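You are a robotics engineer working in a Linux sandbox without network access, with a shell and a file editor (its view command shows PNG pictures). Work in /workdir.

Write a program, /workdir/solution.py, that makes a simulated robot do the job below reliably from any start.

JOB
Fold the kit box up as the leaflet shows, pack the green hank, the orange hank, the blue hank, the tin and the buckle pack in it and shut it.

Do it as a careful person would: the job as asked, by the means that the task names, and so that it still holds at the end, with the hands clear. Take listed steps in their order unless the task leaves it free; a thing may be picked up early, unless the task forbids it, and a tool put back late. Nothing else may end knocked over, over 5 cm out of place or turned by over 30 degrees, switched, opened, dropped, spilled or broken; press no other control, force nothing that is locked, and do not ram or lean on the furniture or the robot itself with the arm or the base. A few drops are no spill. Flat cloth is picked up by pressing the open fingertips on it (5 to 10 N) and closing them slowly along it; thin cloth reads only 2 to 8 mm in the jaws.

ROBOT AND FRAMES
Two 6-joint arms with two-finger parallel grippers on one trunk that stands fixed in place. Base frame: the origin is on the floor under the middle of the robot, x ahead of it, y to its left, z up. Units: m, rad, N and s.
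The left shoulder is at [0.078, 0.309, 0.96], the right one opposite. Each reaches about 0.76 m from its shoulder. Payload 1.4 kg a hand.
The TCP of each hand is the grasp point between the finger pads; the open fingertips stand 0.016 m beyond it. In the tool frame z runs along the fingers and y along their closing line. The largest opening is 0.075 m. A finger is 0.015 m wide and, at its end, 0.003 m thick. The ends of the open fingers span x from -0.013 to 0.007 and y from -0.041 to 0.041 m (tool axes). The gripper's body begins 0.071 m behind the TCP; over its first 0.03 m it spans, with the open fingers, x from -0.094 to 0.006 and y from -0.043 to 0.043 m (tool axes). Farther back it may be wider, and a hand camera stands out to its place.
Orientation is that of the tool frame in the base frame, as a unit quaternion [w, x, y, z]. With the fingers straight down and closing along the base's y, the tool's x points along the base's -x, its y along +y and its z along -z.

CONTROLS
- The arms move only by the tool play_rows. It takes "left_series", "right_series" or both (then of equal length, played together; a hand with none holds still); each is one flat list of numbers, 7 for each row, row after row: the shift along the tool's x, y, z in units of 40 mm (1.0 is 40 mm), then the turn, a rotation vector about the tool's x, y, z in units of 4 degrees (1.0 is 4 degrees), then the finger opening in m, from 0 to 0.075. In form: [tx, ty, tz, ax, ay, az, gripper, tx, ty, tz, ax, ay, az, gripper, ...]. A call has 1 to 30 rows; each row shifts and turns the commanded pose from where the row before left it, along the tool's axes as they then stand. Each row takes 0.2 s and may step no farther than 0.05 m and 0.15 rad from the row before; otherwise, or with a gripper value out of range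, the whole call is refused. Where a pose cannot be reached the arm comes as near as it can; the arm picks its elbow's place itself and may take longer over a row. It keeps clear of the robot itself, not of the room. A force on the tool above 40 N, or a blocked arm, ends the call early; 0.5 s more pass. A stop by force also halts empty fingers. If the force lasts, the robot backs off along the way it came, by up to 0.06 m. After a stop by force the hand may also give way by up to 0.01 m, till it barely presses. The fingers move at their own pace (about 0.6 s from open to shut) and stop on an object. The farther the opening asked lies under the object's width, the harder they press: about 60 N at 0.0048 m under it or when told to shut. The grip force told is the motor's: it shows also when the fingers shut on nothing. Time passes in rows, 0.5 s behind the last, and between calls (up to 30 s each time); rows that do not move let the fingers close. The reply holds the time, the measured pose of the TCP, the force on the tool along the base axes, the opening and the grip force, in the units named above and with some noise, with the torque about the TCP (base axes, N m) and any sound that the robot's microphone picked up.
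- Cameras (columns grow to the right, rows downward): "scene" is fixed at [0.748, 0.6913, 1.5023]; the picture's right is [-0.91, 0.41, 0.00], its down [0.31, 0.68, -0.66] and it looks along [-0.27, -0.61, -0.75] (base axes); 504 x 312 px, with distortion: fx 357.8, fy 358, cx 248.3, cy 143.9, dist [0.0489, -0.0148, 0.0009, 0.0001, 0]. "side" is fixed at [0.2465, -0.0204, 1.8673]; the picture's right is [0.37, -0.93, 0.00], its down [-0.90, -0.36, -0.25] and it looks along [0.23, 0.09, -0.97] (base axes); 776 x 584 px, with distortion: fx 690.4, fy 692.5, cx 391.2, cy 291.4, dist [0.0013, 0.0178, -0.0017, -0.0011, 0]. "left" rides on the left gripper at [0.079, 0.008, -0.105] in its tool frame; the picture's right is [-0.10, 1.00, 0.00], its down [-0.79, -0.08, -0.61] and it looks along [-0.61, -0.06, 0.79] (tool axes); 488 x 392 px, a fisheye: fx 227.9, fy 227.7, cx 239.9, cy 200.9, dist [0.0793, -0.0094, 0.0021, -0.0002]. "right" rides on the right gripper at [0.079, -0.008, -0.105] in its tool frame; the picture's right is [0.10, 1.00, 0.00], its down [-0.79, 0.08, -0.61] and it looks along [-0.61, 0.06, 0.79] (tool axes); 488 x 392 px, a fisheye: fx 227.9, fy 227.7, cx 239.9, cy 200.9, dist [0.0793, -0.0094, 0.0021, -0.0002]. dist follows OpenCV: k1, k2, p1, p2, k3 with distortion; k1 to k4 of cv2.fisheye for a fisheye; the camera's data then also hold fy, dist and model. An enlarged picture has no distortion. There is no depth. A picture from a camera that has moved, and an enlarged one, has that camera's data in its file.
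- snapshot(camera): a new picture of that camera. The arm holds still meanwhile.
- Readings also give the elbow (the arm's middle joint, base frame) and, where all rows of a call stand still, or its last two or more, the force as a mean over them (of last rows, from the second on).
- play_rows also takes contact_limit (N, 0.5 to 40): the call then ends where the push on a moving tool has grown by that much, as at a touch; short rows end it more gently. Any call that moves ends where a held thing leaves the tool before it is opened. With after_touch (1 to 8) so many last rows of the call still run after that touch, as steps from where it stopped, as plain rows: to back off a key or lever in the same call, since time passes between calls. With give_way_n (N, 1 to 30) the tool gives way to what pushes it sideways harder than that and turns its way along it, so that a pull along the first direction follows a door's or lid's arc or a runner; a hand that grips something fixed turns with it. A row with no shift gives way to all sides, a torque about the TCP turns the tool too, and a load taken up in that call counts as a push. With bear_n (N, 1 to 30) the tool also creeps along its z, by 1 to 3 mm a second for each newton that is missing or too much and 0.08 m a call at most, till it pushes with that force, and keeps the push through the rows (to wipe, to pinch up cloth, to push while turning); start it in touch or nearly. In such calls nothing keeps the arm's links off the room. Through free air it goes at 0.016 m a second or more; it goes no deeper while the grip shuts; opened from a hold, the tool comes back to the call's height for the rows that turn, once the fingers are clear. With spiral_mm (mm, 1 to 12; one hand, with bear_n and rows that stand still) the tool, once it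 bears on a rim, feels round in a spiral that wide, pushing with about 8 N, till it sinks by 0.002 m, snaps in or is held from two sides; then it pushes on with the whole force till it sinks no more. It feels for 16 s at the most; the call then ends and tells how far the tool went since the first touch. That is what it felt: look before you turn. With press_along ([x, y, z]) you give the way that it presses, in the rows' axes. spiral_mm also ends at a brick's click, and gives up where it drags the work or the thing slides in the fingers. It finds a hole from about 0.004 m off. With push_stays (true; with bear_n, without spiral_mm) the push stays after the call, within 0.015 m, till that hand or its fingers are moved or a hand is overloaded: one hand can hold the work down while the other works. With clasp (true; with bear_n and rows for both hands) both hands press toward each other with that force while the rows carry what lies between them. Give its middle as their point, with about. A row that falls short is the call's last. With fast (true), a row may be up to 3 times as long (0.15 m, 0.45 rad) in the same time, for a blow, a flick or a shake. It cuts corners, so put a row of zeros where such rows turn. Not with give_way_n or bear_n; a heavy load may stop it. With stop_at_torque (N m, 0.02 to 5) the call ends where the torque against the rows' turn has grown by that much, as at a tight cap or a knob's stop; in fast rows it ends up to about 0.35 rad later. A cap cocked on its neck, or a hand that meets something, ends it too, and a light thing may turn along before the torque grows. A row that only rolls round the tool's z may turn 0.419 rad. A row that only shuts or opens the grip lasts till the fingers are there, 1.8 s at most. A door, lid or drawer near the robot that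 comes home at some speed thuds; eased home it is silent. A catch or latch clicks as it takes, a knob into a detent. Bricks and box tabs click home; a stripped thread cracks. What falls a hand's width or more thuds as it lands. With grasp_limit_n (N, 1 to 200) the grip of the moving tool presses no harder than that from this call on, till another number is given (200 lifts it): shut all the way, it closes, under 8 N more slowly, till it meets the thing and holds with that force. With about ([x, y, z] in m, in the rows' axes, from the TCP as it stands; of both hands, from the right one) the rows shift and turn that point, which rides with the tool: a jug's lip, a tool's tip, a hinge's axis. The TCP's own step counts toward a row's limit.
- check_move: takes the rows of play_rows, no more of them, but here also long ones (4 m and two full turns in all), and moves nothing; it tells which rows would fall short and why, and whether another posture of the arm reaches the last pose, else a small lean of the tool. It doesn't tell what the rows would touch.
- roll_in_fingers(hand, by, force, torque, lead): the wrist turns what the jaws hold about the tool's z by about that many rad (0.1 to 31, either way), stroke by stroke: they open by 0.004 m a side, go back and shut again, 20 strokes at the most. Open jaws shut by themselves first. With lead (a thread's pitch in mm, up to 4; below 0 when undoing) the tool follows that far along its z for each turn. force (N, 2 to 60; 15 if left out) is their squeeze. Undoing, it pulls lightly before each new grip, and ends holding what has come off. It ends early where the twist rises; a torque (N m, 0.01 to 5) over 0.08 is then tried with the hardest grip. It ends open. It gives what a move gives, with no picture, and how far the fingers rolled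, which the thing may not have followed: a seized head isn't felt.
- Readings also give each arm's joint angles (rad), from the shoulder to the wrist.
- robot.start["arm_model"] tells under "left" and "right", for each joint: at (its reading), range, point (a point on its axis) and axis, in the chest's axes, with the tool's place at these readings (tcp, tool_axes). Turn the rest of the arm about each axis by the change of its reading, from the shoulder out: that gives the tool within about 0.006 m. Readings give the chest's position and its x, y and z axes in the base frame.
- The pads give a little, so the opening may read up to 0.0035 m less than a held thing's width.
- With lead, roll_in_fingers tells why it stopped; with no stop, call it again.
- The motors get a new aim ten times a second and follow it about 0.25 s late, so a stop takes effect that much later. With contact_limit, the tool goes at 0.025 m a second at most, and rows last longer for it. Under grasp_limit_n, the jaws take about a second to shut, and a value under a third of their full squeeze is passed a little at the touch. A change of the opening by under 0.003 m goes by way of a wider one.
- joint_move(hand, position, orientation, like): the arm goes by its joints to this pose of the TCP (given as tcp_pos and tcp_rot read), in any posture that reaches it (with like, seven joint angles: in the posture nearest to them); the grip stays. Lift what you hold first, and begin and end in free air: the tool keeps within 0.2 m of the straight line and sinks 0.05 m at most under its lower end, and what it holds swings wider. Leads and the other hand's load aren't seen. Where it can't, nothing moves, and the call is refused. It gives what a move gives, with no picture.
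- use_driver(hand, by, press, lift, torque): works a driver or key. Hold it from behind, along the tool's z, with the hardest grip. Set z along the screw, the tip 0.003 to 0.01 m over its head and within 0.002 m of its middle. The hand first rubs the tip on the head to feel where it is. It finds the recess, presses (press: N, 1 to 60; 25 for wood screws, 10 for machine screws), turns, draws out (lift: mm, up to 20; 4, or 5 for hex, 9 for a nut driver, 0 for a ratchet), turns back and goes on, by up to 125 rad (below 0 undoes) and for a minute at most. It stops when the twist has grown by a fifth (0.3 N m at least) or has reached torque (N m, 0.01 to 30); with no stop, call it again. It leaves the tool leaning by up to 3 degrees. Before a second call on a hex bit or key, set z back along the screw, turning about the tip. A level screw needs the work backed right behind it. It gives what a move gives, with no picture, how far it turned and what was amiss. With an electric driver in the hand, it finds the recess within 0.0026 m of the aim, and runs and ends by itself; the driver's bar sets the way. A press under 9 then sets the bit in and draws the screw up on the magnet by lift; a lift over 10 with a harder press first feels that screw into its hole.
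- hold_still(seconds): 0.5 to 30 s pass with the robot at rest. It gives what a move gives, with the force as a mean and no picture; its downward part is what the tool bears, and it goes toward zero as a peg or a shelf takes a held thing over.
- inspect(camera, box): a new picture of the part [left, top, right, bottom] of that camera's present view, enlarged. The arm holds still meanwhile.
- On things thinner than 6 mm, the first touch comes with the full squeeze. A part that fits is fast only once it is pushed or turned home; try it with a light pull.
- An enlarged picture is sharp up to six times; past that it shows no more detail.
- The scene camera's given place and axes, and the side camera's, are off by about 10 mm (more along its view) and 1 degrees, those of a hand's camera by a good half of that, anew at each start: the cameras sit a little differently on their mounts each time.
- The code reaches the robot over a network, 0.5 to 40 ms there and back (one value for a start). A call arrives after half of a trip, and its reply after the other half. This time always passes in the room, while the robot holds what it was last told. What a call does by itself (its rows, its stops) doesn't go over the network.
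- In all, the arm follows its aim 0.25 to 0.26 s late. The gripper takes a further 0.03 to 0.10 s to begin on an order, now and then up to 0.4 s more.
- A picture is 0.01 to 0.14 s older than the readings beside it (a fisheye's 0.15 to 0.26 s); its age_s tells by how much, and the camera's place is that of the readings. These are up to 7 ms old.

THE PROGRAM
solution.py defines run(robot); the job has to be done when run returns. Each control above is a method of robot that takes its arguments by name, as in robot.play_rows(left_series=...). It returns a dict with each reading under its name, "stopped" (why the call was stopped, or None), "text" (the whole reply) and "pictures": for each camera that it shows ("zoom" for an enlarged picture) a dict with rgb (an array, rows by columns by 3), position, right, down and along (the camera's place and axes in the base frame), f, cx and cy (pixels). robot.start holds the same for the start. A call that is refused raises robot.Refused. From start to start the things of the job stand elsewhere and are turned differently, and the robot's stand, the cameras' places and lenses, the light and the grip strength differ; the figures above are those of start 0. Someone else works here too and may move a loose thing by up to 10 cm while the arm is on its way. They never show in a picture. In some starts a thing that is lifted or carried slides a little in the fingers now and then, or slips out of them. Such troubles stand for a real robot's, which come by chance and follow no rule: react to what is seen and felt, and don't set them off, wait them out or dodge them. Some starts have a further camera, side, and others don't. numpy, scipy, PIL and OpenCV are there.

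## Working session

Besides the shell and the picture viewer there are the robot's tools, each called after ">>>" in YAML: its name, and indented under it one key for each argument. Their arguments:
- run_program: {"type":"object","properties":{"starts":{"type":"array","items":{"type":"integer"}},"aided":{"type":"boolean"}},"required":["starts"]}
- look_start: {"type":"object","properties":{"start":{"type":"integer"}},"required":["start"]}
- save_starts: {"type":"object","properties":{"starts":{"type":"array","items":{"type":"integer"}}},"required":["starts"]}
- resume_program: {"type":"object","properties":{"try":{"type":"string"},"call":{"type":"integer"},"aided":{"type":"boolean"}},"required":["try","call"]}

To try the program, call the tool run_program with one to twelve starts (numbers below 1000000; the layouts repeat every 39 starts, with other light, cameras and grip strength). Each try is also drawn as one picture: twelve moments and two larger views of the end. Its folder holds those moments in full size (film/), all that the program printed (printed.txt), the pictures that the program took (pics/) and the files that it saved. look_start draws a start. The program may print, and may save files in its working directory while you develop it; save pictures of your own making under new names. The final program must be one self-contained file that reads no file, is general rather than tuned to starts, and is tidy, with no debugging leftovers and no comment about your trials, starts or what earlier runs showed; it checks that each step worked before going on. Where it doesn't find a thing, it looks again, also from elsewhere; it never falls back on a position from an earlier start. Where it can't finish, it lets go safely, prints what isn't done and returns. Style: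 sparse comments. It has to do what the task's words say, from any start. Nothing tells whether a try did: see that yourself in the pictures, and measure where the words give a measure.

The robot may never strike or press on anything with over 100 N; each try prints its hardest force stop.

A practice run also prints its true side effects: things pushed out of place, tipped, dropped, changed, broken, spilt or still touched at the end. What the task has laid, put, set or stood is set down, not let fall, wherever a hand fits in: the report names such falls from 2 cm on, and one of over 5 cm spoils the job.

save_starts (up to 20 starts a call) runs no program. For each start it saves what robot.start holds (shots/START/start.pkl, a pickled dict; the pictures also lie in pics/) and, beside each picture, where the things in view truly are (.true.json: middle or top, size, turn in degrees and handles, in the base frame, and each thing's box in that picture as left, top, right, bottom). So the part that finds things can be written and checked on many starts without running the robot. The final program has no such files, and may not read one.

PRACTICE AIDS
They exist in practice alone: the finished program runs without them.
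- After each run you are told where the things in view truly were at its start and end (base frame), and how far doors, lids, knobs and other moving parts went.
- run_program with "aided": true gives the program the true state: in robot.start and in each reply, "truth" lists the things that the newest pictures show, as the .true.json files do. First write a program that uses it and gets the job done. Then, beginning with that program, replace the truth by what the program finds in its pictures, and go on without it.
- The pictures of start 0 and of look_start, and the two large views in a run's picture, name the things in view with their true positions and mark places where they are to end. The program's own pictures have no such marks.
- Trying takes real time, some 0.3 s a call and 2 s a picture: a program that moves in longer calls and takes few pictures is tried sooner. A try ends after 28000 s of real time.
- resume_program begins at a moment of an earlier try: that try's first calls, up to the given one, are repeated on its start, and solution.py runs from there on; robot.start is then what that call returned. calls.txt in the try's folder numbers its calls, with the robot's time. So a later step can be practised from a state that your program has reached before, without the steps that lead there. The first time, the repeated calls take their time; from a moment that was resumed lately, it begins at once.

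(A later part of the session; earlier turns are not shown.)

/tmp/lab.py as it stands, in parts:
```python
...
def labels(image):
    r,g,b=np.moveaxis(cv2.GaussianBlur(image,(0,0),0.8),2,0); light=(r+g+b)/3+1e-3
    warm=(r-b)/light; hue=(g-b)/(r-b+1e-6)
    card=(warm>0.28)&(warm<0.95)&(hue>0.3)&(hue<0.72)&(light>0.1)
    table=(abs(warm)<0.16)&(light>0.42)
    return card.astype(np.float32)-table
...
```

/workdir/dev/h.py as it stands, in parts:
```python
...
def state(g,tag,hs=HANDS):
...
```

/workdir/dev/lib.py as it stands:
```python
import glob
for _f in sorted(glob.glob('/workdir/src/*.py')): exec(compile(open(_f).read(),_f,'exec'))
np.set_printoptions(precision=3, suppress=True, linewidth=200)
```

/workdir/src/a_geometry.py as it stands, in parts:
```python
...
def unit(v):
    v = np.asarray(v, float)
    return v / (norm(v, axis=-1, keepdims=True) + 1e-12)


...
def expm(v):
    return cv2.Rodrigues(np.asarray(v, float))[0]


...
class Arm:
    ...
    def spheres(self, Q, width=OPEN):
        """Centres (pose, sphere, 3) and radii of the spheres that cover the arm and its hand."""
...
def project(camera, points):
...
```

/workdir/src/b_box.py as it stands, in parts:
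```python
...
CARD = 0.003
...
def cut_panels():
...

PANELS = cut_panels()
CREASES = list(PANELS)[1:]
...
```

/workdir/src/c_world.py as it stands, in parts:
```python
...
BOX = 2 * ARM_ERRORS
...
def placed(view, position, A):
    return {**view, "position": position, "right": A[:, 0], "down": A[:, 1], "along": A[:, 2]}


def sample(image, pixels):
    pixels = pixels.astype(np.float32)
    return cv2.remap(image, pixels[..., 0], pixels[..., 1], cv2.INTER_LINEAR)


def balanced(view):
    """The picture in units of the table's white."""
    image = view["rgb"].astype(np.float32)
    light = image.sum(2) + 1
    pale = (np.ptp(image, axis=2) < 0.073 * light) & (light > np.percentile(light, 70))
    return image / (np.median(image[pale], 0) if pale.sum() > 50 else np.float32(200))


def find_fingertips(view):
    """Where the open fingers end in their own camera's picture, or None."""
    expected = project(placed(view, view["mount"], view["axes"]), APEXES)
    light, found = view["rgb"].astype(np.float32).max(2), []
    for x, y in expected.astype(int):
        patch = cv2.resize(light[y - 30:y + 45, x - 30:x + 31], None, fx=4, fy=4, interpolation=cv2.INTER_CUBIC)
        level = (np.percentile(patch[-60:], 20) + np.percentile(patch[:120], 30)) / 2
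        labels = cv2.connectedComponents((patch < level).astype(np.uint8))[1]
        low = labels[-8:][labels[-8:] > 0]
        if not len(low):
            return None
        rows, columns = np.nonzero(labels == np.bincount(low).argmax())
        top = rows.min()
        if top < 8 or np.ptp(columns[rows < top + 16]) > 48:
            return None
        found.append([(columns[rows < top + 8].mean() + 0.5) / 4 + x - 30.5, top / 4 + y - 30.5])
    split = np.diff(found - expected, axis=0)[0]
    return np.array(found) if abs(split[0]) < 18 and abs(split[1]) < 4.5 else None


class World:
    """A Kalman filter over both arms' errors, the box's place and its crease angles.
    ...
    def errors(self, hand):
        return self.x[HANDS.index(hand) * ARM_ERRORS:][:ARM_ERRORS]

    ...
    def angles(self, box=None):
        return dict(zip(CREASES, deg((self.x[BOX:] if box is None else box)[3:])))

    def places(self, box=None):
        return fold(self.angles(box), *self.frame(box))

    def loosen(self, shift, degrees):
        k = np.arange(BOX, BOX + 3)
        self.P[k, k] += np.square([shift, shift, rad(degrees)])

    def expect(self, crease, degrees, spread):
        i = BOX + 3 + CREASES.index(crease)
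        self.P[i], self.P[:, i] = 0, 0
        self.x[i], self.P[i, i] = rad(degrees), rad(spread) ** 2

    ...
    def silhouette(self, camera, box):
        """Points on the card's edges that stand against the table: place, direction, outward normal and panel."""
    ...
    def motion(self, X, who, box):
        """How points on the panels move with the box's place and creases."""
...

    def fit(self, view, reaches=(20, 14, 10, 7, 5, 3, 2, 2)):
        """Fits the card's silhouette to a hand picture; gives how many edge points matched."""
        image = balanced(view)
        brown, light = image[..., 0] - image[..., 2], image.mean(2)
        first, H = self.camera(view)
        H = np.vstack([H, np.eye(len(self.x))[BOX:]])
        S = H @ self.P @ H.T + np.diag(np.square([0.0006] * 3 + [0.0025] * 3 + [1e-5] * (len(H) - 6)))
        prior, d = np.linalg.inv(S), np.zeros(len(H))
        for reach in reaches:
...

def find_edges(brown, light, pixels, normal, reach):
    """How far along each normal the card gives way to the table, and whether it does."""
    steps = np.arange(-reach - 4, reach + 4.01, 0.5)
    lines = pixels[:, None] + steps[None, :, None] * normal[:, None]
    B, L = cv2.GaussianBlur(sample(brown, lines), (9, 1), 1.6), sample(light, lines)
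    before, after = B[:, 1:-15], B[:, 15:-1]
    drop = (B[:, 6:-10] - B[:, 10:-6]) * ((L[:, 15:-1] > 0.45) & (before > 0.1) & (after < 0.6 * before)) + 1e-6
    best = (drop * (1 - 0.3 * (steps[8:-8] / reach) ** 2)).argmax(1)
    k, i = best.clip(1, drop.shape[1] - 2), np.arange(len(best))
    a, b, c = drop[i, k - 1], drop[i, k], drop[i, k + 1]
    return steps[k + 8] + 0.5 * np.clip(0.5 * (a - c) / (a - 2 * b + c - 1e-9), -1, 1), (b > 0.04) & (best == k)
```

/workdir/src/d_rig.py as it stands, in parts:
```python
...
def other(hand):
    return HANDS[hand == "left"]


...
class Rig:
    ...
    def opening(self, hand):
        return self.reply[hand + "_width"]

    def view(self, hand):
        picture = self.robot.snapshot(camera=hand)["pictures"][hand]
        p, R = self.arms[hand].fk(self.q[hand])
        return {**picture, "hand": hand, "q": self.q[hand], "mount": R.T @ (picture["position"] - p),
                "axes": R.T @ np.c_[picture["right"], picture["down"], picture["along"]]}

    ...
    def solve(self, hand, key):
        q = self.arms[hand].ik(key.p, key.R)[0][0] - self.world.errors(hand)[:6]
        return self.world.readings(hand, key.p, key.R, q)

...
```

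```bash
cd /workdir; cat src/f_fold.py
```

```text
# A way to do something: its cost, the hand, a function that gives its keys, and the stroke it belongs to.
Plan = namedtuple("Plan", "cost hand keys stroke", defaults=(None,))
# For each wall that lies flat at first: its height, and the middle and half length of its straight edge (mm).
WALLS = {"side": (53, 0, 55), "wing": (45, 227, 22), "flap": (45.4, 0, 55), "top": (58.5, 0, 22)}
FRONT = ("front wall", "wall top", "inner wall")
PIN_FORCE, PIN_GRIP, HOLD_FORCE = 27, 15, 18


def fingertip(point, R, width=0.0, force=np.zeros(3), offset=np.zeros(3)):
    """The key that puts the middle of the fingertips, or the place that far beside it, at a point."""
    lever = R[:, 2] * TIP + offset
    return Key(point - lever, R, width, np.r_[force, np.cross(lever, force)])


def raised(key, height):
    return Key(key.p + EZ * height, key.R, key.width)


def backed(key, distance):
    return Key(key.p - key.R[:, 2] * distance, key.R, key.width)


def upright(yaw, lean=0, toward=EX):
    """A hand that points down, turned by yaw, its wrist leaning toward a direction."""
    return turn(np.cross(EZ, toward), lean) @ turn(EZ, yaw) @ DOWN


class Stroke:
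    """One finger pins the card behind a crease; the other grips the wall's edge and lifts it as the hand tilts.

    Once the wall stands steeply between the fingers, the edge slides on the pad and the closing grip folds it over.
    """

    def __init__(self, world, name, goal, along, flip, lean, tilt):
        self.world, self.name, self.goal, self.flip, self.lean, self.tilt = world, name, rad(goal), flip, lean, tilt
        self.height, middle, half = mm(WALLS[name.split()[-1]])
        panel, angles = PANELS[name], world.angles()
        self.out = np.cross(EZ, panel.axis)
        self.origin = panel.pivot * [1, 1, 0] + abs(panel.axis) * (middle + along * half)
        start = angles[name] + (angles["inner wall"] if name == "wall top" else 0)
        self.first = np.interp(start, (6, 16), (-2.5, 2))
        self.reach = self.height * np.cos(rad(start)) + CARD / 2 * np.sin(rad(start))
        self.rise = self.height * np.sin(rad(start)) - CARD / 2
        self.pin = np.clip(OPEN - self.reach - 0.007, 0.009, 0.042)

    def stuck_angle(self, tilt):
        shift = self.pin * (np.sin(rad(tilt)) - np.sin(rad(self.first))) - self.reach * np.sin(rad(self.first))
        return tilt + deg(np.arcsin(min(1, (self.rise + CARD / 2 + shift) / self.height)))

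    def slides(self, tilt):
        return self.stuck_angle(tilt) - tilt > 45

    def shut_width(self, pin=None):
        pin, a = self.pin if pin is None else pin, self.goal
        return max(0.004, (pin * np.sin(a) + CARD / 2 * (1 + np.cos(a))) / np.sin(a - rad(self.tilt)))

    def span(self, tilt):
        stuck = self.pin * np.cos(rad(tilt)) + self.height * np.cos(rad(self.stuck_angle(tilt) - tilt))
        return self.shut_width() if self.slides(tilt) and tilt > 0.6 * self.tilt else stuck

    def key(self, tilt, span, width=None, up=0.0, back=0.0, force=PIN_FORCE):
        R, t = self.world.frame()
        out = R @ self.out
        closing = out * np.cos(rad(tilt)) + EZ * np.sin(rad(tilt))
        tool = turn(closing, self.lean) @ axes(out * np.sin(rad(tilt)) - EZ * np.cos(rad(tilt)), closing * self.flip)
        point = R @ self.origin + t - out * self.pin + EZ * (CARD + up) - tool[:, 2] * back
        return fingertip(point, tool, span if width is None else width, -EZ * force, -closing * span / 2)

    def keys(self):
        return [self.key(self.first, OPEN, up=self.rise + 0.025, force=0), self.key(self.first, OPEN),
                *(self.key(t, self.span(t)) for t in (self.tilt / 2, self.tilt)),
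                self.key(self.tilt * 0.6, OPEN, back=0.05, force=0)]


class Folder(Rig):
    def look(self, hand, reaches=(14, 10, 7, 5, 3, 2, 2)):
        view = self.view(hand)
        matched = self.world.fit(view, reaches)
        self.seen(view, matched)
        return matched

    def seen(self, view, matched):
        pass

    def trace(self, *_):
        pass

    def wait(self, seconds):
        self.note(self.robot.hold_still(seconds=seconds))

    def at(self, x, y, z):
        """A point given in mm in the box's frame."""
        R, t = self.world.frame()
        return R @ mm([x, y, z]) + t

    def blocks(self, *without):
        return self.obstacles() + slabs({n: p for n, p in self.world.places().items() if n not in without})

    def ranked(self, plans, blocks, beside=None):
        """The plans that keep clear of joint limits and obstacles, best first, each with its joint angles."""
        waiting = []
        for plan in sorted(plans, key=lambda plan: plan.cost):
            while waiting and waiting[0][0] <= plan.cost:
                yield waiting.pop(0)[1:]
            Q, margin = self.rate(plan.hand, plan.keys(), blocks, beside)
            if margin > 0:
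                travel = abs(Q[0, 0] - self.aim[plan.hand]).max()
                waiting.append((plan.cost + 2 * (1 - margin) + 0.2 * travel, plan, Q))
                waiting.sort(key=lambda entry: entry[0])
        for entry in waiting:
            yield entry[1:]

    def choose(self, plans, blocks, what, beside=None):
        for plan, _ in self.ranked(plans, blocks, beside):
            return plan
        raise Trouble(f"no way to reach {what}")

    def raise_wall(self, name, goal):
        plans = []
        for along, flip, lean, tilt in itertools.product((0, -1, 1), (1, -1), (0, -20, 20), (48, 41, 34, 27, 20)):
            stroke = Stroke(self.world, name, goal, along, flip, lean, tilt)
            wanted = 34 if stroke.rise < 0.005 or stroke.pin > 0.032 else 48
            cost = abs(tilt - wanted) / 12 + 0.2 * abs(along) + abs(lean) / 50
            plans += [Plan(cost, hand, stroke.keys, stroke) for hand in HANDS]
        _, hand, _, stroke = self.choose(plans, self.blocks(name), f"the {name}")
        self.go({hand: stroke.keys()[0], other(hand): self.parked(other(hand))})
        self.world.loosen(0.002, 0.5)
        self.look(hand)
        first = stroke.first
        landed = stroke.key(first, OPEN, force=0)
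        self.move(hand, [stroke.key(first, OPEN, up=0.006, force=0), landed, landed, stroke.key(first, OPEN, force=22),
                         stroke.key(first, stroke.span(first), 0.02, force=22)], rest=3, grasp_limit_n=11)
        pin = np.clip(self.opening(hand) + 0.001 - stroke.reach, stroke.pin - 0.007, stroke.pin + 0.007)
        shut = stroke.shut_width(pin)
        self.trace("gripped", hand, stroke, pin, shut)
        keys = [stroke.key(t, stroke.span(t), shut) for t in np.linspace(first, stroke.tilt, 8)]
        if stroke.slides(stroke.tilt):
            back, angle = stroke.tilt, 0.56 * goal - 3
            keys += keys[-1:] * 18
        else:
            angle = 0.54 * stroke.stuck_angle(stroke.tilt) - 4
            back = next(t for t in np.arange(first, 50) if stroke.stuck_angle(t) > angle)
            keys += keys[-1:] * 8 + [stroke.key(t, stroke.span(t), shut) for t in np.linspace(stroke.tilt, back, 5)[1:]]
        keys += [stroke.key(back, OPEN, force=force) for force in (20, 18, 10, 0)]
        self.play({hand: self.steps(hand, keys)}, grasp_limit_n=PIN_GRIP, fast=True)
        self.trace("done", hand)
        self.move(hand, [stroke.key(back, OPEN, back=0.035, force=0), stroke.key(15, OPEN, up=0.07, force=0)],
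                  0.2, 0.7, rest=2)
        if name == "wall top":
            self.world.expect(name, 0.3 * angle, 3)
            self.world.expect("inner wall", 0.7 * angle, 10)
        else:
            self.world.expect(name, angle, 12)
        self.world.loosen(0.003, 0.5)
        self.look(hand, (30, 22, 16, 10, 7, 5, 3, 2, 2))
        self.trace("after", hand)

    def holds(self, hand, spots, away):
        """Plans to press the card down at one of these spots (mm), leaning toward a direction of the box's frame."""
        def keys(spot, yaw, lean):
            R = upright(yaw, lean, self.world.frame()[0] @ away)
            return [fingertip(self.at(*spot, 3), R, force=-EZ * HOLD_FORCE)]

        return [Plan(0.15 * i + lean / 60, hand, partial(keys, spot, yaw, lean)) for (i, spot), yaw, lean in
                itertools.product(enumerate(spots), range(0, 360, 30), (0, 15, 30))]

    def pair(self, plans, blocks, holds, what):
        """The best plan for which the other hand can hold the card down, and that hold."""
        for plan, Q in itertools.islice(self.ranked(plans, blocks), 25):
            for hold, _ in self.ranked(holds(other(plan.hand)), self.blocks(), Q):
                return plan, hold
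        raise Trouble(f"no way to reach {what} with both hands")

    def assisted(self, plans, blocks, holds, what):
        """Takes a hand to the start of the best plan, with the other one pressing the card down."""
        for holder in (h for h in HANDS if self.push[h].any()):
            beside = np.array([[self.aim[holder]], [self.sent(holder)]])
            for plan, _ in self.ranked([plan for plan in plans if plan.hand != holder], blocks, beside):
                self.go({plan.hand: plan.keys()[0]})
                self.look(plan.hand)
                return plan
            self.let_go(holder)
        plan, hold = self.pair(plans, blocks, holds, what)
        self.go({hold.hand: raised(hold.keys()[0], 0.07), plan.hand: plan.keys()[0]})
        self.world.loosen(0.002, 0.5)
        self.look(hold.hand)
        pressed = hold.keys()[0]
        self.move(hold.hand, [raised(pressed, 0.006), raised(pressed, 0), pressed], 0.15)
        self.look(plan.hand)
        return plan

    def let_go(self, hand):
        here = Key(*self.world.tool(hand, self.aim[hand]))
        self.move(hand, [here, raised(here, 0.07)], 0.2, rest=2)

    def twist_keys(self, name, flip, outward, sideways):
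        """One finger backs the side from within, next to the crease, while the other bends the ear in."""
        (R, t), angles, panel = self.world.frame(), self.world.angles(), PANELS[name]
        s, end = np.sign(panel.outline[0])
        tilt = R @ turn(EX, -end * outward) @ turn(EY, sideways) @ R.T

        def key(ear, gap):
            places = fold({panel.parent: min(angles[panel.parent], 83), name: ear}, R, t)
            (E, a), (F, b) = places[panel.parent], places[name]
            backing, bending = E @ mm([s * 143, end * 70, 3 + gap]) + a, F @ mm([s * 143, end * 121, -gap]) + b
            tool = axes(-tilt[:, 2], flip * (bending - backing))
            width = min(OPEN, abs(tool[:, 1] @ (bending - backing)))
            return fingertip((backing + bending) / 2, tool, width, offset=tool @ [-0.003, 0, -0.011])

        first, last = key(angles[name], 17 + abs(sideways) / 7), key(30, 15)
        return [backed(first, 0.045), first, *(key(ear, 8) for ear in (20, 45, 70)), last, backed(last, 0.04)]

    def sweep_keys(self, name, flip, outward, sideways):
        """The inner finger sweeps an ear round; then the pair pinches it against the side."""
        (R, t), angles, panel = self.world.frame(), self.world.angles(), PANELS[name]
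        s, end = np.sign(panel.outline[0])

        def key(ear, side, radius, width, share):
            E, shift = fold({panel.parent: side, name: ear}, R, t)[name]
            tool = R @ turn(EX, -end * outward * share) @ turn(EY, sideways) @ axes(-EZ, flip * s * EX)
            body = 8 * abs(np.sin(rad(ear))) + 7 * max(0, np.cos(rad(ear)))
            point = E @ mm([s * 122, end * (78.3 + radius), -body]) + shift
            return fingertip(point, tool, width / 1000, offset=-flip * tool[:, 1] * width / 2000)

        sweep = [(50, 90, 45, 50, 0.9), (75, 87, 42, 58, 0.7), (100, 85, 42, 60, 0.45), (125, 85, 42, 52, 0.2),
                 (150, 85, 42, 34, 0), (178, 87, 42, 0, 0)]
        keys = [key(min(angles[name], 60) - 25, angles[panel.parent], 47, 30, 1), *(key(*row) for row in sweep)]
        keys += [key(140, 85, 38, 42, 0), key(105, 85, 36, 56, 0), key(78, 85, 36, 56, 0)]
        return [raised(keys[0], 0.055), *keys, raised(keys[-1], 0.055)]

    def at_ear(self, name, keys):
        sign = 1 if "front" in name else -1
        holds = partial(self.holds, spots=[(0, sign * y) for y in (165, 110, 60)], away=sign * EY)
        plans = [Plan(abs(sideways) / 20 + outward / 40, hand, partial(keys, name, flip, outward, sideways))
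                 for hand in HANDS for flip in (1, -1) for outward in (0, 18, 35)
                 for sideways in (0, -10, 10, -20, 20, -28, 28)]
        plan = self.assisted(plans, self.blocks(name, PANELS[name].parent), holds, f"the {name}")
        log(name, plan.hand, plan.keys.args[1:])
        return plan.hand, plan.keys()

    def fold_ear(self, name):
        hand, keys = self.at_ear(name, self.twist_keys)
        self.move(hand, keys[1:5], 0.1, 0.7, rest=2, grasp_limit_n=15)
        self.trace("twist", hand)
        self.move(hand, keys[5:], 0.15, 0.7)
        self.world.expect(name, 32, 8)
        self.trace("twisted", hand)
        hand, keys = self.at_ear(name, self.sweep_keys)
        self.move(hand, keys[1:-4], 0.1, rest=8, grasp_limit_n=15)
        self.trace("ear", hand)
        self.move(hand, keys[-4:], 0.12, rest=2)
        self.world.expect(name, 86, 5)
        self.trace("ear done", hand)

    def chain(self, x, front, top, inner, reach, depth=0):
        """A point on the inner wall (mm), with the front wall's three creases at these angles."""
        E, t = fold({"front wall": front, "wall top": top, "inner wall": inner}, *self.world.frame())["inner wall"]
        return E @ mm([x, -141.4 - reach, depth]) + t

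    def across(self, point, slope, flip, lean, width, finger=0):
        """A key for a hand that points toward the lid and down by slope; finger 1 is the one nearer to the lid."""
        R, a = self.world.frame()[0], rad(slope)
        closing = R @ [0, np.sin(a), np.cos(a)]
        tool = turn(closing, lean) @ axes(R @ [0, np.cos(a), -np.sin(a)], closing * flip)
        return fingertip(point, tool, width / 1000, offset=closing * finger * width / 2000)

    def lift_keys(self, x, flip, lean, slope):
        """The hand pinches the inner wall and draws the front wall up by it."""
        def key(front, total, width):
            return self.across(self.chain(x, front, (total - front) / 4, (total - front) * 0.75, 30, 1.5),
                               total, flip, lean, width)

        first, last = key(0, slope, 56), key(42, 72, 50)
        keys = [key(front, slope + (95 - slope) * min(1, front / 50), 0) for front in range(0, 91, 15)]
        return [backed(first, 0.06), first, *keys, key(60, 85, 0), key(42, 72, 0), last, backed(last, 0.05)]

    def front_plans(self, keys, slopes):
        return [Plan(abs(lean) / 30 + abs(x) / 40 + i / 2, hand, partial(keys, x, flip, lean, slope))
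                for hand in HANDS for flip in (1, -1) for lean in (0, -15, 15, -28, 28) for x in (0, -25, 25)
                for i, slope in enumerate(slopes)]

    def lift_front(self):
        holds = partial(self.holds, spots=[(x, y) for y in (15, 30) for x in (0, -45, 45)], away=EY)
        plan = self.assisted(self.front_plans(self.lift_keys, (52, 60)), self.blocks(*FRONT), holds, "the front wall")
        hand, keys = plan.hand, plan.keys()
        log("lift", hand, plan.keys.args)
        self.move(hand, keys[1:3], 0.08, rest=4, grasp_limit_n=40)
        self.trace("pinched", None)
        self.move(hand, keys[3:5], 0.06)
        self.trace("lift", None)
        self.move(hand, keys[5:9], 0.08, rest=5)
        self.trace("lift", None)
        self.move(hand, [*keys[9:-1], *keys[-2:]], 0.1, rest=2)
        for name, angle, spread in zip(FRONT, (38, 4, 15), (12, 3, 12)):
            self.world.expect(name, angle, spread)
        self.look(hand, (30, 22, 16, 10, 7, 5, 3, 2, 2))
        self.trace("lifted", hand)

    def roll_keys(self, x, flip, lean, slope):
        """One finger rolls the inner wall over the ears; then the pair pinches it home."""
        front, top, inner = (self.world.angles()[name] for name in FRONT)

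        def key(point, slope, width):
            return self.across(point, slope, flip, lean, width, 1)

        first = key(self.chain(x, front, top, inner, 28, -22), slope, 30)
        keys = [backed(first, 0.04), first]
        keys += [key(self.chain(x, f, top, inner + 4 * k, 33, -3), slope + (68 - slope) * k / 2, 30 + 8 * k)
                 for k, f in enumerate(np.linspace(front, 88, 3))]
        path = [(-52, 82, 70, 50), (-45, 71, 72, 54), (-44, 58, 76, 47), (-47, 45, 80, 40), (-55, 33, 85, 30),
                (-66, 27, 90, 18), (-72, 25, 90, 10)]
        return keys + [key(self.at(x, y, z), slope, width) for y, z, slope, width in path]

    def roll_front(self):
        holds = partial(self.holds, spots=[(x, y) for y in (25, 45, 65) for x in (0, -45, 45)], away=EY)
        plan = self.assisted(self.front_plans(self.roll_keys, (55, 65)), self.blocks(*FRONT), holds, "the front wall")
        hand, keys = plan.hand, plan.keys()
        log("roll", hand, plan.keys.args)
        for part in (keys[1:5], *([k] for k in keys[5:])):
            self.move(hand, part, 0.06, grasp_limit_n=25)
            self.trace("roll", hand)
        self.move(hand, [keys[-1]._replace(width=0)], rest=5, grasp_limit_n=30)
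        self.trace("pinched", hand)
        self.move(hand, [keys[-1]._replace(width=0.035)] * 3 + [raised(keys[-1]._replace(width=0.035), 0.08)], rest=2)
        self.trace("rolled", hand)
        self.seen(self.view(hand), 0)
```

```bash
cd /workdir; cat dev/h.py; cat solution.py; cat dev/dry.py; cat dev/lg.sh; cat /tmp/lab.py
```

```text
# development harness: logging, checkpoints
import sys,os,pickle,glob,time
exec(open('/workdir/dev/lib.py').read())
LOG=open('log.txt','a') if 'runs' in os.getcwd() else sys.stdout
def log(*a): print(*a,file=LOG,flush=True)
def save(path,rgb): cv2.imwrite(path,np.ascontiguousarray(rgb[...,::-1]))
def draw(c,places,k=1,col=(0,255,0)):
    im=cv2.resize(c['rgb'],None,fx=k,fy=k,interpolation=cv2.INTER_CUBIC)
    for n,(R,t) in places.items():
        P=np.c_[PANELS[n].outline,np.full(len(PANELS[n].outline),CARD/2)]@R.T+t
        Q=np.concatenate([np.linspace(a,b,8) for a,b in zip(P,np.roll(P,-1,0))])
        u=(project(c,Q)+.5)*k-.5
        cv2.polylines(im,[np.round(u*16).clip(-1e6,1e6).astype(np.int32)],True,col,1,cv2.LINE_AA,4)
    return im
def truth(g):
    T=g.reply.get('truth') or []
    return {t['name'][8:]:round(t['now']) for t in T if 'now' in t and t['name'].startswith('kit') and abs(t['now'])>.6},[(*t['centre'][:2],t['yaw'],t['tilt']) for t in T if t['name']=='kit box']
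f1=lambda v:' '.join('%.0f'%x for x in v)
def state(g,tag,hs=HANDS):
    R0,t0=g.world.frame(); out=['%.0f'%g.reply['t'],tag]; o=np.array([0,0,TIP])
    for h in hs:
        p,R=g.pose(h); a,B=g.world.tool(h,g.aim[h])
        out+=[h[0].upper(),'tip',f1(R0.T@(p+R@o-t0)*1e3),'| miss',f1(R0.T@(a+B@o-p-R@o)*1e3),'| F',f1(R0.T@np.array(g.reply[h+'_contact_force'])),'| w %.1f g %.0f'%(g.opening(h)*1e3,g.reply[h+'_grip_force'])]
    if os.path.exists('/workdir/JE'): out+=['je',deg(g.sent(hs[0])-g.q[hs[0]]).round(1)]
    out+=[l for l in g.reply['text'].split('\n') if 'sound' in l or 'hear' in l or 'short' in l or 'click' in l]
    if 'truth' in g.reply: out+=truth(g)
    log(*out)
def keep(g,tag=''):
    os.makedirs('st',exist_ok=True); d={k:v for k,v in g.__dict__.items() if k not in('robot','world','arms','reply')}
    pickle.dump((d,g.world.x,g.world.P,g.robot.start.get('arm_model')),open('st/%.1f.pkl'%g.reply['t'],'wb')); log('keep',tag,'t',g.reply['t'],'call',getattr(g.robot,'n','?'))
class Count:
    def __init__(s,robot,n): s.robot=robot; s.start=robot.start; s.Refused=robot.Refused; s.n=n; s.t=robot.start['t']
    def __getattr__(s,name):
        f=getattr(s.robot,name)
        def call(**k):
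            r=f(**k); s.n+=1; return r
        return call
def resume(robot,run,cls,n=0):
    f=min(glob.glob(f'/workdir/runs/{run}*/st/*.pkl'),key=lambda x:abs(float(os.path.basename(x)[:-4])-robot.start['t'])); log('from',f,robot.start['t'])
    d,x,P,m=pickle.load(open(f,'rb')); robot.start['arm_model']=m; robot.start.setdefault('chest position',[0,0,.96])
    g=cls(Count(robot,n)); g.__dict__.update(d); g.world.x,g.world.P=x,P; return g
NS=[0]
def show(g,v,k=1):
    NS[0]+=1; os.makedirs('my',exist_ok=True); save('my/%03d.png'%NS[0],draw(g.world.camera(v)[0],g.world.places(),k))
    pickle.dump((v,g.world.x,g.world.P,g.reply.get('truth')),open('my/%03d.pkl'%NS[0],'wb'))
def peek(g,at,half=50,cam='side'):
    c=pickle.load(open('/workdir/shots/%d/start.pkl'%int(os.getcwd().split('start')[-1].split('_')[0]),'rb'))['pictures'][cam]; R0,t0=g.world.frame()
    u=project(c,R0@mm(at)+t0); H,W=c['rgb'].shape[:2]; hy=half*H/W; x=np.clip(u[0],half,W-half); y=np.clip(u[1],hy,H-hy)
    z=g.robot.inspect(camera=cam,box=[int(x-half),int(y-hy),int(x+half),int(y+hy)])['pictures']['zoom']
    NS[0]+=1; os.makedirs('my',exist_ok=True); save('my/%03d.png'%NS[0],z['rgb'])
class Dev(Folder):
    def seen(s,v,m): show(s,v); log('  look',NS[0],v['hand'],m,{k:round(a) for k,a in s.world.angles().items() if abs(a)>1},s.world.x[BOX:BOX+3])
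    def trace(s,tag,h,*a):
        if a and isinstance(a[0],Stroke): k=a[0]; log('  stroke',k.name,'flip',k.flip,'lean',k.lean,'tilt',k.tilt,'origin',f1(k.origin*1e3),'pin %.1f meas %.1f shut %.1f'%(k.pin*1e3,a[1]*1e3,a[2]*1e3))
        state(s,tag,[h] if h else HANDS)
def calib(g,b):
    w=g.world; w.x[BOX:BOX+3]=b
    for k,(p,yaw,pitch,roll) in enumerate([([.36,.2,.95],35,0,0),([.46,.17,.86],0,28,17),([.42,.16,.84],75,6,-17)]):
        g.go({h:Key(np.array(p)*[1,sg,1]+[0,.03,0],turn(EZ,-sg*yaw)@expm(rad([sg*roll,-pitch,0]))@DOWN,OPEN) for h,sg in zip(HANDS,(1,-1))})
        for h in HANDS:
            v=g.view(h); w.see_fingertips(v); g.seen(v,w.fit(v,(30,24,18,14,10,7,5,3,2,2)))
def zoomhand(g,h,box=(150,120,330,260)):
    z=g.robot.inspect(camera=h,box=list(box))['pictures']['zoom']; NS[0]+=1; os.makedirs('my',exist_ok=True); save('my/%03d.png'%NS[0],z['rgb'])
def spy(g,h,c,at,half=40):
    R0,t0=g.world.frame(); u=project(c,R0@mm(at)+t0); x=np.clip(u[0],half,488-half); y=np.clip(u[1],half*.7,392-half*.7); zoomhand(g,h,[int(x-half),int(y-half*.7),int(x+half),int(y+half*.7)])
def bk(g,tip,z,y,w=0.,F=(0,0,0)):
    R0,t0=g.world.frame(); return fingertip(R0@mm(tip)+t0,R0@axes(np.array(z,float),np.array(y,float)),w,R0@np.array(F,float))
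exec(open('/workdir/dev/h.py').read())
def run(robot):
    g=resume(robot,'036',Dev,81)
    try:
      g.raise_wall('left side',170)
      for n in ('right front ear','left front ear','right back ear','left back ear'): g.fold_ear(n)
      g.let_go([h for h in HANDS if g.push[h].any()][0]); keep(g,'ears')
      for k in range(2): g.raise_wall('wall top',137)
      keep(g,'top'); g.lift_front(); keep(g,'lifted')
      g.roll_front(); keep(g,'rolled')
    except Trouble as e: log(e)
import sys,os
exec(open('/workdir/solution.py').read()); exec(open('/workdir/dev/mock.py').read())
os.makedirs('/tmp/dry',exist_ok=True); os.chdir('/tmp/dry')
World.fit=lambda *a,**k:100; World.see_fingertips=lambda *a:None; show=peek=spy=zoomhand=lambda *a,**k:None
if len(sys.argv)>2:
    def resume(robot,run,cls,n=0):
        d,x,P,mod=pickle.load(open(glob.glob(f'/workdir/runs/{run}*/st/{sys.argv[2]}.pkl')[0],'rb'))
        g=cls(Count(robot,n)); g.__dict__.update(d); g.world.x,g.world.P=x,P; robot.g=g
        for h in HANDS: robot.pose[h]=g.arms[h].fk(g.sent(h))
        return g
m=Mock(int(sys.argv[1])); t=time.time(); run(m); print('t',m.t,'calls',m.n,'cpu',time.time()-t)
#!/bin/bash
# compact log of the last (or given) run
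d=$(ls -d /workdir/runs/$1* | tail -1); echo $d
grep -v "${V:-  look}" $d/log.txt | sed "s/'//g; s/right /R/g; s/left /L/g; s/front /f/g; s/back /b/g; s/[A-Za-z ]*: -\?1[,}] \?//g" | cut -c1-${W:-250}
import sys,glob,pickle; sys.path.insert(0,'/workdir/dev')
exec(open('/workdir/dev/lib.py').read())
from base import sheet
def labels(image):
    r,g,b=np.moveaxis(cv2.GaussianBlur(image,(0,0),0.8),2,0); light=(r+g+b)/3+1e-3
    warm=(r-b)/light; hue=(g-b)/(r-b+1e-6)
    card=(warm>0.28)&(warm<0.95)&(hue>0.3)&(hue<0.72)&(light>0.1)
    table=(abs(warm)<0.16)&(light>0.42)
    return card.astype(np.float32)-table
ims=[]
V=[pickle.load(open(f,'rb'))[0] for f in sorted(glob.glob('/workdir/runs/035*/my/*.pkl'))[::4]]
for s,c in ((1,'left'),(5,'scene'),(12,'right'),(17,'left'),(22,'scene'),(29,'left'),(33,'right')):
    V.append(pickle.load(open(f'/workdir/shots/{s}/start.pkl','rb'))['pictures'][c])
for v in V:
    L=labels(balanced(v)); o=np.zeros_like(v['rgb']); o[L>0]=(255,160,0); o[L<0]=(90,90,255)
    ims+=[cv2.resize(v['rgb'],(300,240)),cv2.resize(o,(300,240))]
sheet(ims,6,'/workdir/pics/a.png',1)
```

```bash
cd /workdir; python3 - <<'EOF'
import re
s=open('src/c_world.py').read()
s=s.replace('''def find_fingertips(view):''','''def card_map(image):
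    """1 where a balanced picture shows card, -1 where it shows the table, and 0 elsewhere."""
    r, g, b = np.moveaxis(cv2.GaussianBlur(image, (0, 0), 0.8), 2, 0)
    light = (r + g + b) / 3 + 1e-3
    warm, hue = (r - b) / light, (g - b) / (r - b + 1e-6)
    card = (warm > 0.28) & (warm < 0.95) & (hue > 0.3) & (hue < 0.72) & (light > 0.1)
    return card.astype(np.float32) - ((abs(warm) < 0.16) & (light > 0.42))


def uncovered(camera, centres, radii):
    """The pixels that none of these spheres hides."""
    mask = np.ones(camera["rgb"].shape[:2], np.uint8)
    circle = np.exp(2j * np.pi * np.arange(12) / 12)
    for centre, radius in zip(centres, radii):
        ray = unit(centre - camera["position"])
        if ray @ camera["along"] > 0.1:
            side = unit(np.cross(ray, camera["down"]))
            ring = centre + (radius + 0.006) * (np.outer(circle.real, side) + np.outer(circle.imag, np.cross(ray, side)))
            cv2.fillPoly(mask, [project(camera, ring).clip(-9999, 9999).astype(np.int32)], 0)
    return mask


def shadow(camera, places):
    """The pixels that the card covers, at half size."""
    mask = np.zeros((np.array(camera["rgb"].shape[:2]) + 1) // 2, np.uint8)
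    rings = [RINGS[name] @ R.T + t for name, (R, t) in places.items()]
    pixels = (project(camera, np.vstack(rings)) * 8).clip(-99999, 99999).astype(np.int32)
    for ring in np.split(pixels, np.cumsum([len(ring) for ring in rings[:-1]])):
        cv2.fillPoly(mask, [ring], 1, shift=4)
    return mask


def find_fingertips(view):''')
a=s.index('    def fit(self, view'); b=s.index('def find_edges')
s=s[:a]+'''    def linearised(self, camera, box):
        """The silhouette's pixels, their outward normals, and their shifts with the camera's and the box's state."""
        X, D, N, who = self.silhouette(camera, box)
        pixels = project(camera, X)
        G = np.stack([(project(camera, X + e) - pixels) / 1e-4 for e in np.eye(3) * 1e-4], 2)
        normal = unit(np.einsum("nij,nj->ni", G, D))[:, ::-1] * [1, -1]
        normal *= np.sign(np.einsum("ni,nij,nj->n", normal, G, N))[:, None]
        g = np.einsum("ni,nij->nj", normal, G)
        J = np.c_[-g, -np.cross(X - camera["position"], g), np.einsum("nj,njk->nk", g, self.motion(X, who, box))]
        return pixels, normal, J

    def varied(self, camera, d):
        A = expm(d[3:6]) @ np.c_[camera["right"], camera["down"], camera["along"]]
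        return placed(camera, camera["position"] + d[:3], A), self.x[BOX:] + d[6:]

    def search(self, first, S, labels):
        """The change of the camera's and the box's state that lays the card's shape best over the labels."""
        prior, spread = np.linalg.inv(S), np.sqrt(S.diagonal())

        def score(d):
            camera, box = self.varied(first, d)
            return cv2.sumElems(labels * shadow(camera, self.places(box)))[0] - 25 * np.sqrt(1 + d @ prior @ d)

        d = np.zeros(len(S))
        J = self.linearised(*self.varied(first, d))[2][:, :9]
        if len(J) < 10:
            return d
        root = np.linalg.cholesky(S[:9, :9])
        _, sizes, V = np.linalg.svd(J @ root / np.sqrt(len(J)), full_matrices=False)
        ways = [(size, np.r_[root @ v / size, d[9:]]) for size, v in zip(sizes, V)]
        creases = [(spread[i], np.eye(len(d))[i]) for i in range(9, len(d)) if spread[i] > rad(2)]
        best = score(d)
        for step in (16, 8, 4, 2):
            for _ in range(6):
                before = best
                moves = [[way * step * k for k in (-2, -1, 1, 2)] for size, way in ways if size > step / 8]
                moves += [[way * rad(step / 2) * k for k in range(-6, 7) if 0 < rad(step / 2) * abs(k) < 4 * size]
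                          for size, way in creases]
                for line in moves:
                    best, d = max([(best, d)] + [(score(d + move), d + move) for move in line], key=lambda e: e[0])
                if best < before + 5:
                    break
        return d

    def fit(self, view):
        """Fits the card to a hand picture; gives the share of its silhouette that matched."""
        image = balanced(view)
        brown, light = image[..., 0] - image[..., 2], image.mean(2)
        first, H = self.camera(view)
        clear = uncovered(first, *view["arm"])
        H = np.vstack([H, np.eye(len(self.x))[BOX:]])
        noise = np.diag(np.square([0.0006] * 3 + [0.0025] * 3 + [1e-5] * (len(H) - 6)))
        d = self.search(first, H @ self.P @ H.T + noise, (card_map(image) * clear)[::2, ::2])
        jump = np.r_[np.zeros(BOX), d[6:]] ** 2
        P = self.P + np.diag(np.where(jump > 4 * self.P.diagonal(), jump, 0))
        S = H @ P @ H.T + noise
        prior = np.linalg.inv(S)
        for reach in (8, 6, 4, 3, 2, 2):
            pixels, normal, J = self.linearised(*self.varied(first, d))
            if len(J) < 25:
                return 0
            offset, found = find_edges(brown, light, pixels, normal, reach)
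            seen = sample(clear * np.float32(1), pixels[None])[0] > 0.9
            step = np.zeros(len(d))
            for _ in range(4):
                miss = offset - J @ step
                weight = found * seen / (1 + (miss / (0.3 * reach)) ** 2) / (0.5 * reach) ** 2
                information = J.T @ (J * weight[:, None]) + prior
                step = np.linalg.solve(information, J.T @ (weight * offset) - prior @ d)
            d = d + step
        matched = (found & seen & (abs(miss) < 1)).sum()
        share = matched / max(50, (seen & (sample(light, pixels[None])[0] > 0.3)).sum())
        if share > 0.5:
            gain = P @ H.T @ prior
            self.x = self.x + gain @ d
            P -= gain @ (S - np.linalg.inv(information)) @ gain.T
            self.P = (P + P.T) / 2
        return share


'''+s[b:]
open('src/c_world.py','w').write(s)
s=open('src/b_box.py').read()
s=s.replace('''PANELS = cut_panels()''','''def ring(outline, step=0.03):
    sides = zip(outline, np.roll(outline, -1, 0))
    points = np.vstack([np.linspace(a, b, int(norm(b - a) / step) + 1, endpoint=False) for a, b in sides])
    return np.c_[points, np.full(len(points), CARD / 2)]


PANELS = cut_panels()''').replace('''HULLS =''','''RINGS = {name: ring(p.outline) for name, p in PANELS.items()}
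HULLS =''')
open('src/b_box.py','w').write(s)
s=open('src/d_rig.py').read()
s=s.replace('''        return {**picture, "hand": hand, "q": self.q[hand], "mount": R.T @ (picture["position"] - p),
''','''        far = other(hand)
        centres, radii = self.arms[far].spheres(self.q[far] + self.world.errors(far)[:6], self.opening(far))
        return {**picture, "hand": hand, "q": self.q[hand], "mount": R.T @ (picture["position"] - p),
                "arm": (centres[0], radii),
''')
open('src/d_rig.py','w').write(s)
EOF
cat dev/lib.py; cat dev/mock.py; ls runs/03[5-7]*/my/*.pkl | wc -l; nproc; free -g
```

```text
import glob
for _f in sorted(glob.glob('/workdir/src/*.py')): exec(compile(open(_f).read(),_f,'exec'))
np.set_printoptions(precision=3, suppress=True, linewidth=200)
class Mock:
    class Refused(Exception): pass
    def __init__(s,n):
        s.start=pickle.load(open(f'/workdir/shots/{n}/start.pkl','rb')); s.t=0; s.n=0
        s.arms={h:Arm(s.start['arm_model'][h],np.array(s.start['chest position'])) for h in HANDS}
        s.q={h:np.array(s.start[h+'_joint angles'])[JOINTS] for h in HANDS}; s.w={h:OPEN for h in HANDS}; s.pose={}; s.g=None; s.wid=None
        for h in HANDS:
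            s.pose[h]=np.array(s.start[h+'_tcp_pos']),Rotation.from_quat(np.roll(s.start[h+'_tcp_rot'],-1)).as_matrix()
    def reply(s):
        r={'t':s.t,'stopped':None,'text':''}
        for h in HANDS:
            q=s.g.aim[h] if s.g else s.q[h]; p,R=s.arms[h].fk(q)
            r.update({h+'_tcp_pos':p,h+'_tcp_rot':np.roll(Rotation.from_matrix(R).as_quat(),1),h+'_joint angles':np.insert(q,2,0),h+'_width':s.wid(h) if s.wid else s.w[h],h+'_grip_force':0,h+'_contact_force':[0,0,0]})
        return r
    def play_rows(s,**k):
        s.n+=1
        for h in HANDS:
            if h+'_series' not in k: continue
            rows=np.reshape(k[h+'_series'],(-1,7)); assert len(rows)<=30; f=3 if k.get('fast') else 1
            for r in rows:
                assert norm(r[:3])*.04<=.05*f and norm(r[3:6])*rad(4)<=.15*f and 0<=r[6]<=.075,r
                p,R=s.pose[h]; s.pose[h]=p+R@r[:3]*.04,R@expm(r[3:6]*rad(4)); s.w[h]=r[6]
                q,room=s.arms[h].ik(*s.pose[h]); s.q[h]=q[0]; L=s.arms[h].limits
                if (q<L[:,0]-.01).any() or (q>L[:,1]+.01).any(): print('LIMIT',h,q)
        s.t+=.5+.2*len(rows); return s.reply()
    def hold_still(s,seconds): s.t+=seconds; return s.reply()
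    def snapshot(s,camera):
        c=dict(s.start['pictures'][camera]); c['rgb']=c['rgb']*0; return {**s.reply(),'pictures':{camera:c}}
    def check_move(s,**k): return {'text':'every row is in reach'}
35
2
               total        used        free      shared  buff/cache   available
Mem:               3           0           3           0           0           3
Swap:              0           0           0
```

```bash
cd /workdir; cat > /tmp/tv.py <<'EOF'
exec(open('/workdir/dev/h.py').read())
st=pickle.load(open('/workdir/shots/10/start.pkl','rb'))
arms={h:Arm(st['arm_model'][h],np.array(st['chest position'])) for h in HANDS}
rng=np.random.default_rng(0)
for f in sorted(glob.glob('/workdir/runs/03[5-7]*/my/*.pkl')):
    v,x,P,T=pickle.load(open(f,'rb')); v.setdefault('arm',(np.zeros((0,3)),[]))
    if not T: continue
    ang={t['name'][8:]:t['now'] for t in T if 'now' in t and t['name'].startswith('kit')}; B=[t for t in T if t['name']=='kit box']
    w=World(arms); w.x,w.P=x.copy(),P.copy(); w.loosen(.008,2)
    w.x[BOX:BOX+3]+=rng.normal(size=3)*[.012,.012,.05]
    for n in CREASES:
        if abs(ang.get(n,0))>5: w.expect(n,ang[n]+rng.normal()*7,9)
    t=time.time(); m=w.fit(v); A=w.angles(); sd=dict(zip(CREASES,deg(np.sqrt(w.P.diagonal()[BOX+3:]))))
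    print(f[14:17],f[-7:-4],v['hand'][0],'%.2f'%m,'%.1fs'%(time.time()-t),'d',((w.x-x)[BOX:BOX+3]*[1e3,1e3,57.3]).round(1),' '.join('%s %.0f/%.0f(%.0f)'%(''.join(k[0] for k in n.split()),A[n],ang.get(n,0),sd[n]) for n in CREASES if abs(A[n]-ang.get(n,0))>2.5))
EOF
python3 /tmp/tv.py
```

```text
035 001 l 1.00 0.1s d [-0.1 -0.3 -0. ] ls 77/0(1)
035 002 r 0.88 0.1s d [ 0.7  1.5 -0.2] ls 77/0(1) rs 83/78(6)
035 003 r 0.79 0.1s d [-0.8  1.7 -0. ] rs 79/0(0) rfe 89/0(9)
035 004 r 0.99 0.2s d [12.6  1.2  4. ] ls 77/0(0)
035 005 l 0.91 0.2s d [7.8 2.3 3.2] ls 77/0(1) rfe 82/85(3)
035 006 l 0.78 0.2s d [-2.4  7.7  2.8] ls 84/76(1) lfe 12/6(1) rs 79/0(0) rfe 98/85(1) rbe 90/0(10)
035 007 r 1.01 0.2s d [17.6  0.8  1.5] ls 79/76(9) lbe 90/0(10) rfe 80/84(9)
035 008 r 0.93 0.3s d [ 1.1 -0.2 -0.1] ls 74/76(0) lfe 11/5(9) lbe 90/0(10)
035 009 r 0.50 0.3s d [23.5 21.6  3.8] iw 13/11(9) ls 68/76(9) lbe 90/0(10) rs 83/78(9) rfe 75/84(9) rbe 90/87(9)
035 010 r 0.99 0.3s d [ 0.7  0.5 -0.2] wt 6/2(3) iw 15/22(3) lbe 90/0(10) rfe 81/84(9)
035 011 l 0.46 0.3s d [-3.1 19.   3.8] wt 7/2(3) iw 26/22(9) ls 61/76(9) lbe 14/9(9) rs 79/0(0) rfe 91/84(9) rbe 83/87(9)
035 012 r 1.01 0.3s d [ 1.8 -0.3 -0.2] wt 6/2(2) rs 79/0(0) rfe 80/84(9)
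035 013 r 1.01 0.4s d [ 0.6 -0.1  0.2] wt 10/5(6) iw 22/25(6) lbe 15/9(6) rs 78/0(0) rfe 82/85(9)
035 014 r 0.79 0.3s d [-0.1  3.3  0.2] wt -5/5(6) iw 12/25(6) lfe 29/49(1) rs 78/0(0) rfe 77/85(9) rbe 91/87(5)
035 015 r 0.55 0.3s d [-0.7  1.6  0.2] wt 10/6(5) iw 22/26(6) rs 78/0(0) rfe 90/85(9)
035 016 r 0.82 0.3s d [0.5 2.4 0.2] lfe 89/99(9) rs 79/0(0) rfe 87/92(9)
035 017 r 1.00 0.3s d [-1.6  2.3 -0.1] ls 67/64(1) rfe 147/141(8) rbe 94/0(1)
035 018 r 0.73 0.4s d [-2.2  3.4 -0. ] ls 73/67(2) lfe 125/127(9) lbe -3/9(9) rs 76/72(3) rfe 137/143(9) rbe 95/0(2)
035 019 r 0.73 0.3s d [ 5.4  0.6 -0. ] fw 105/101(6) iw 56/53(7) ls 64/68(4) lbe 15/9(6) rs 87/70(3) rfe 118/135(9) rbe 94/0(2)
035 020 r 0.79 0.3s d [ 7.9 -2.6 -0.2] wt 14/7(7) iw 22/31(6) ls 58/67(2) lfe 68/79(9) rs 78/0(0) rfe 91/85(9) rbe 92/87(8)
036 001 r 0.84 0.1s d [ 0.4 -0.4 -0. ] 
036 002 r 0.87 0.2s d [ 0. -0.  0.] rfe -0/-3(0) rbe -0/-3(0)
036 003 r 0.84 0.1s d [ 9.8  1.  -0. ] ls 69/76(10) rs 95/84(1) rfe -0/-3(0) rbe 0/-3(0)
036 004 r 0.97 0.2s d [-0.1  0.3  0. ] rbe 2/-6(9)
036 005 r 0.91 0.2s d [-0.2  0.1 -0. ] rfe -12/-6(4)
036 006 r 0.97 0.2s d [-0.  -0.1 -0. ] rfe -0/-6(9)
036 007 r 0.96 0.2s d [ 0.3  0.  -0. ] 
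036 008 r 1.01 0.2s d [-0.2 -0.2 -0. ] 
037 001 r 0.94 0.2s d [ 0.2 -0.  -0. ] rfe -9/-6(4)
037 002 r 0.97 0.2s d [ 1.  -0.2 -0.1] rfe -9/-6(9)
037 003 l 0.94 0.2s d [-0.5 -0.7 -0.1] ls 83/0(0)
037 004 r 0.71 0.2s d [-5.5 -2.9 -1. ] ls 83/0(0) rs 78/85(4) rbe 2/-6(4)
037 005 r 0.90 0.1s d [-0.7  2.8  0.2] ls 83/0(0) rbe -9/-6(9)
037 006 r 0.90 0.2s d [-0.2  2.5  0.2] ls 67/83(1) rs 86/0(0) rfe 86/0(5)
037 007 r 0.79 0.3s d [6.1 7.6 3.1] lfe 32/5(8) rs 86/0(0) rfe 86/0(5) rbe -9/-6(1)
```

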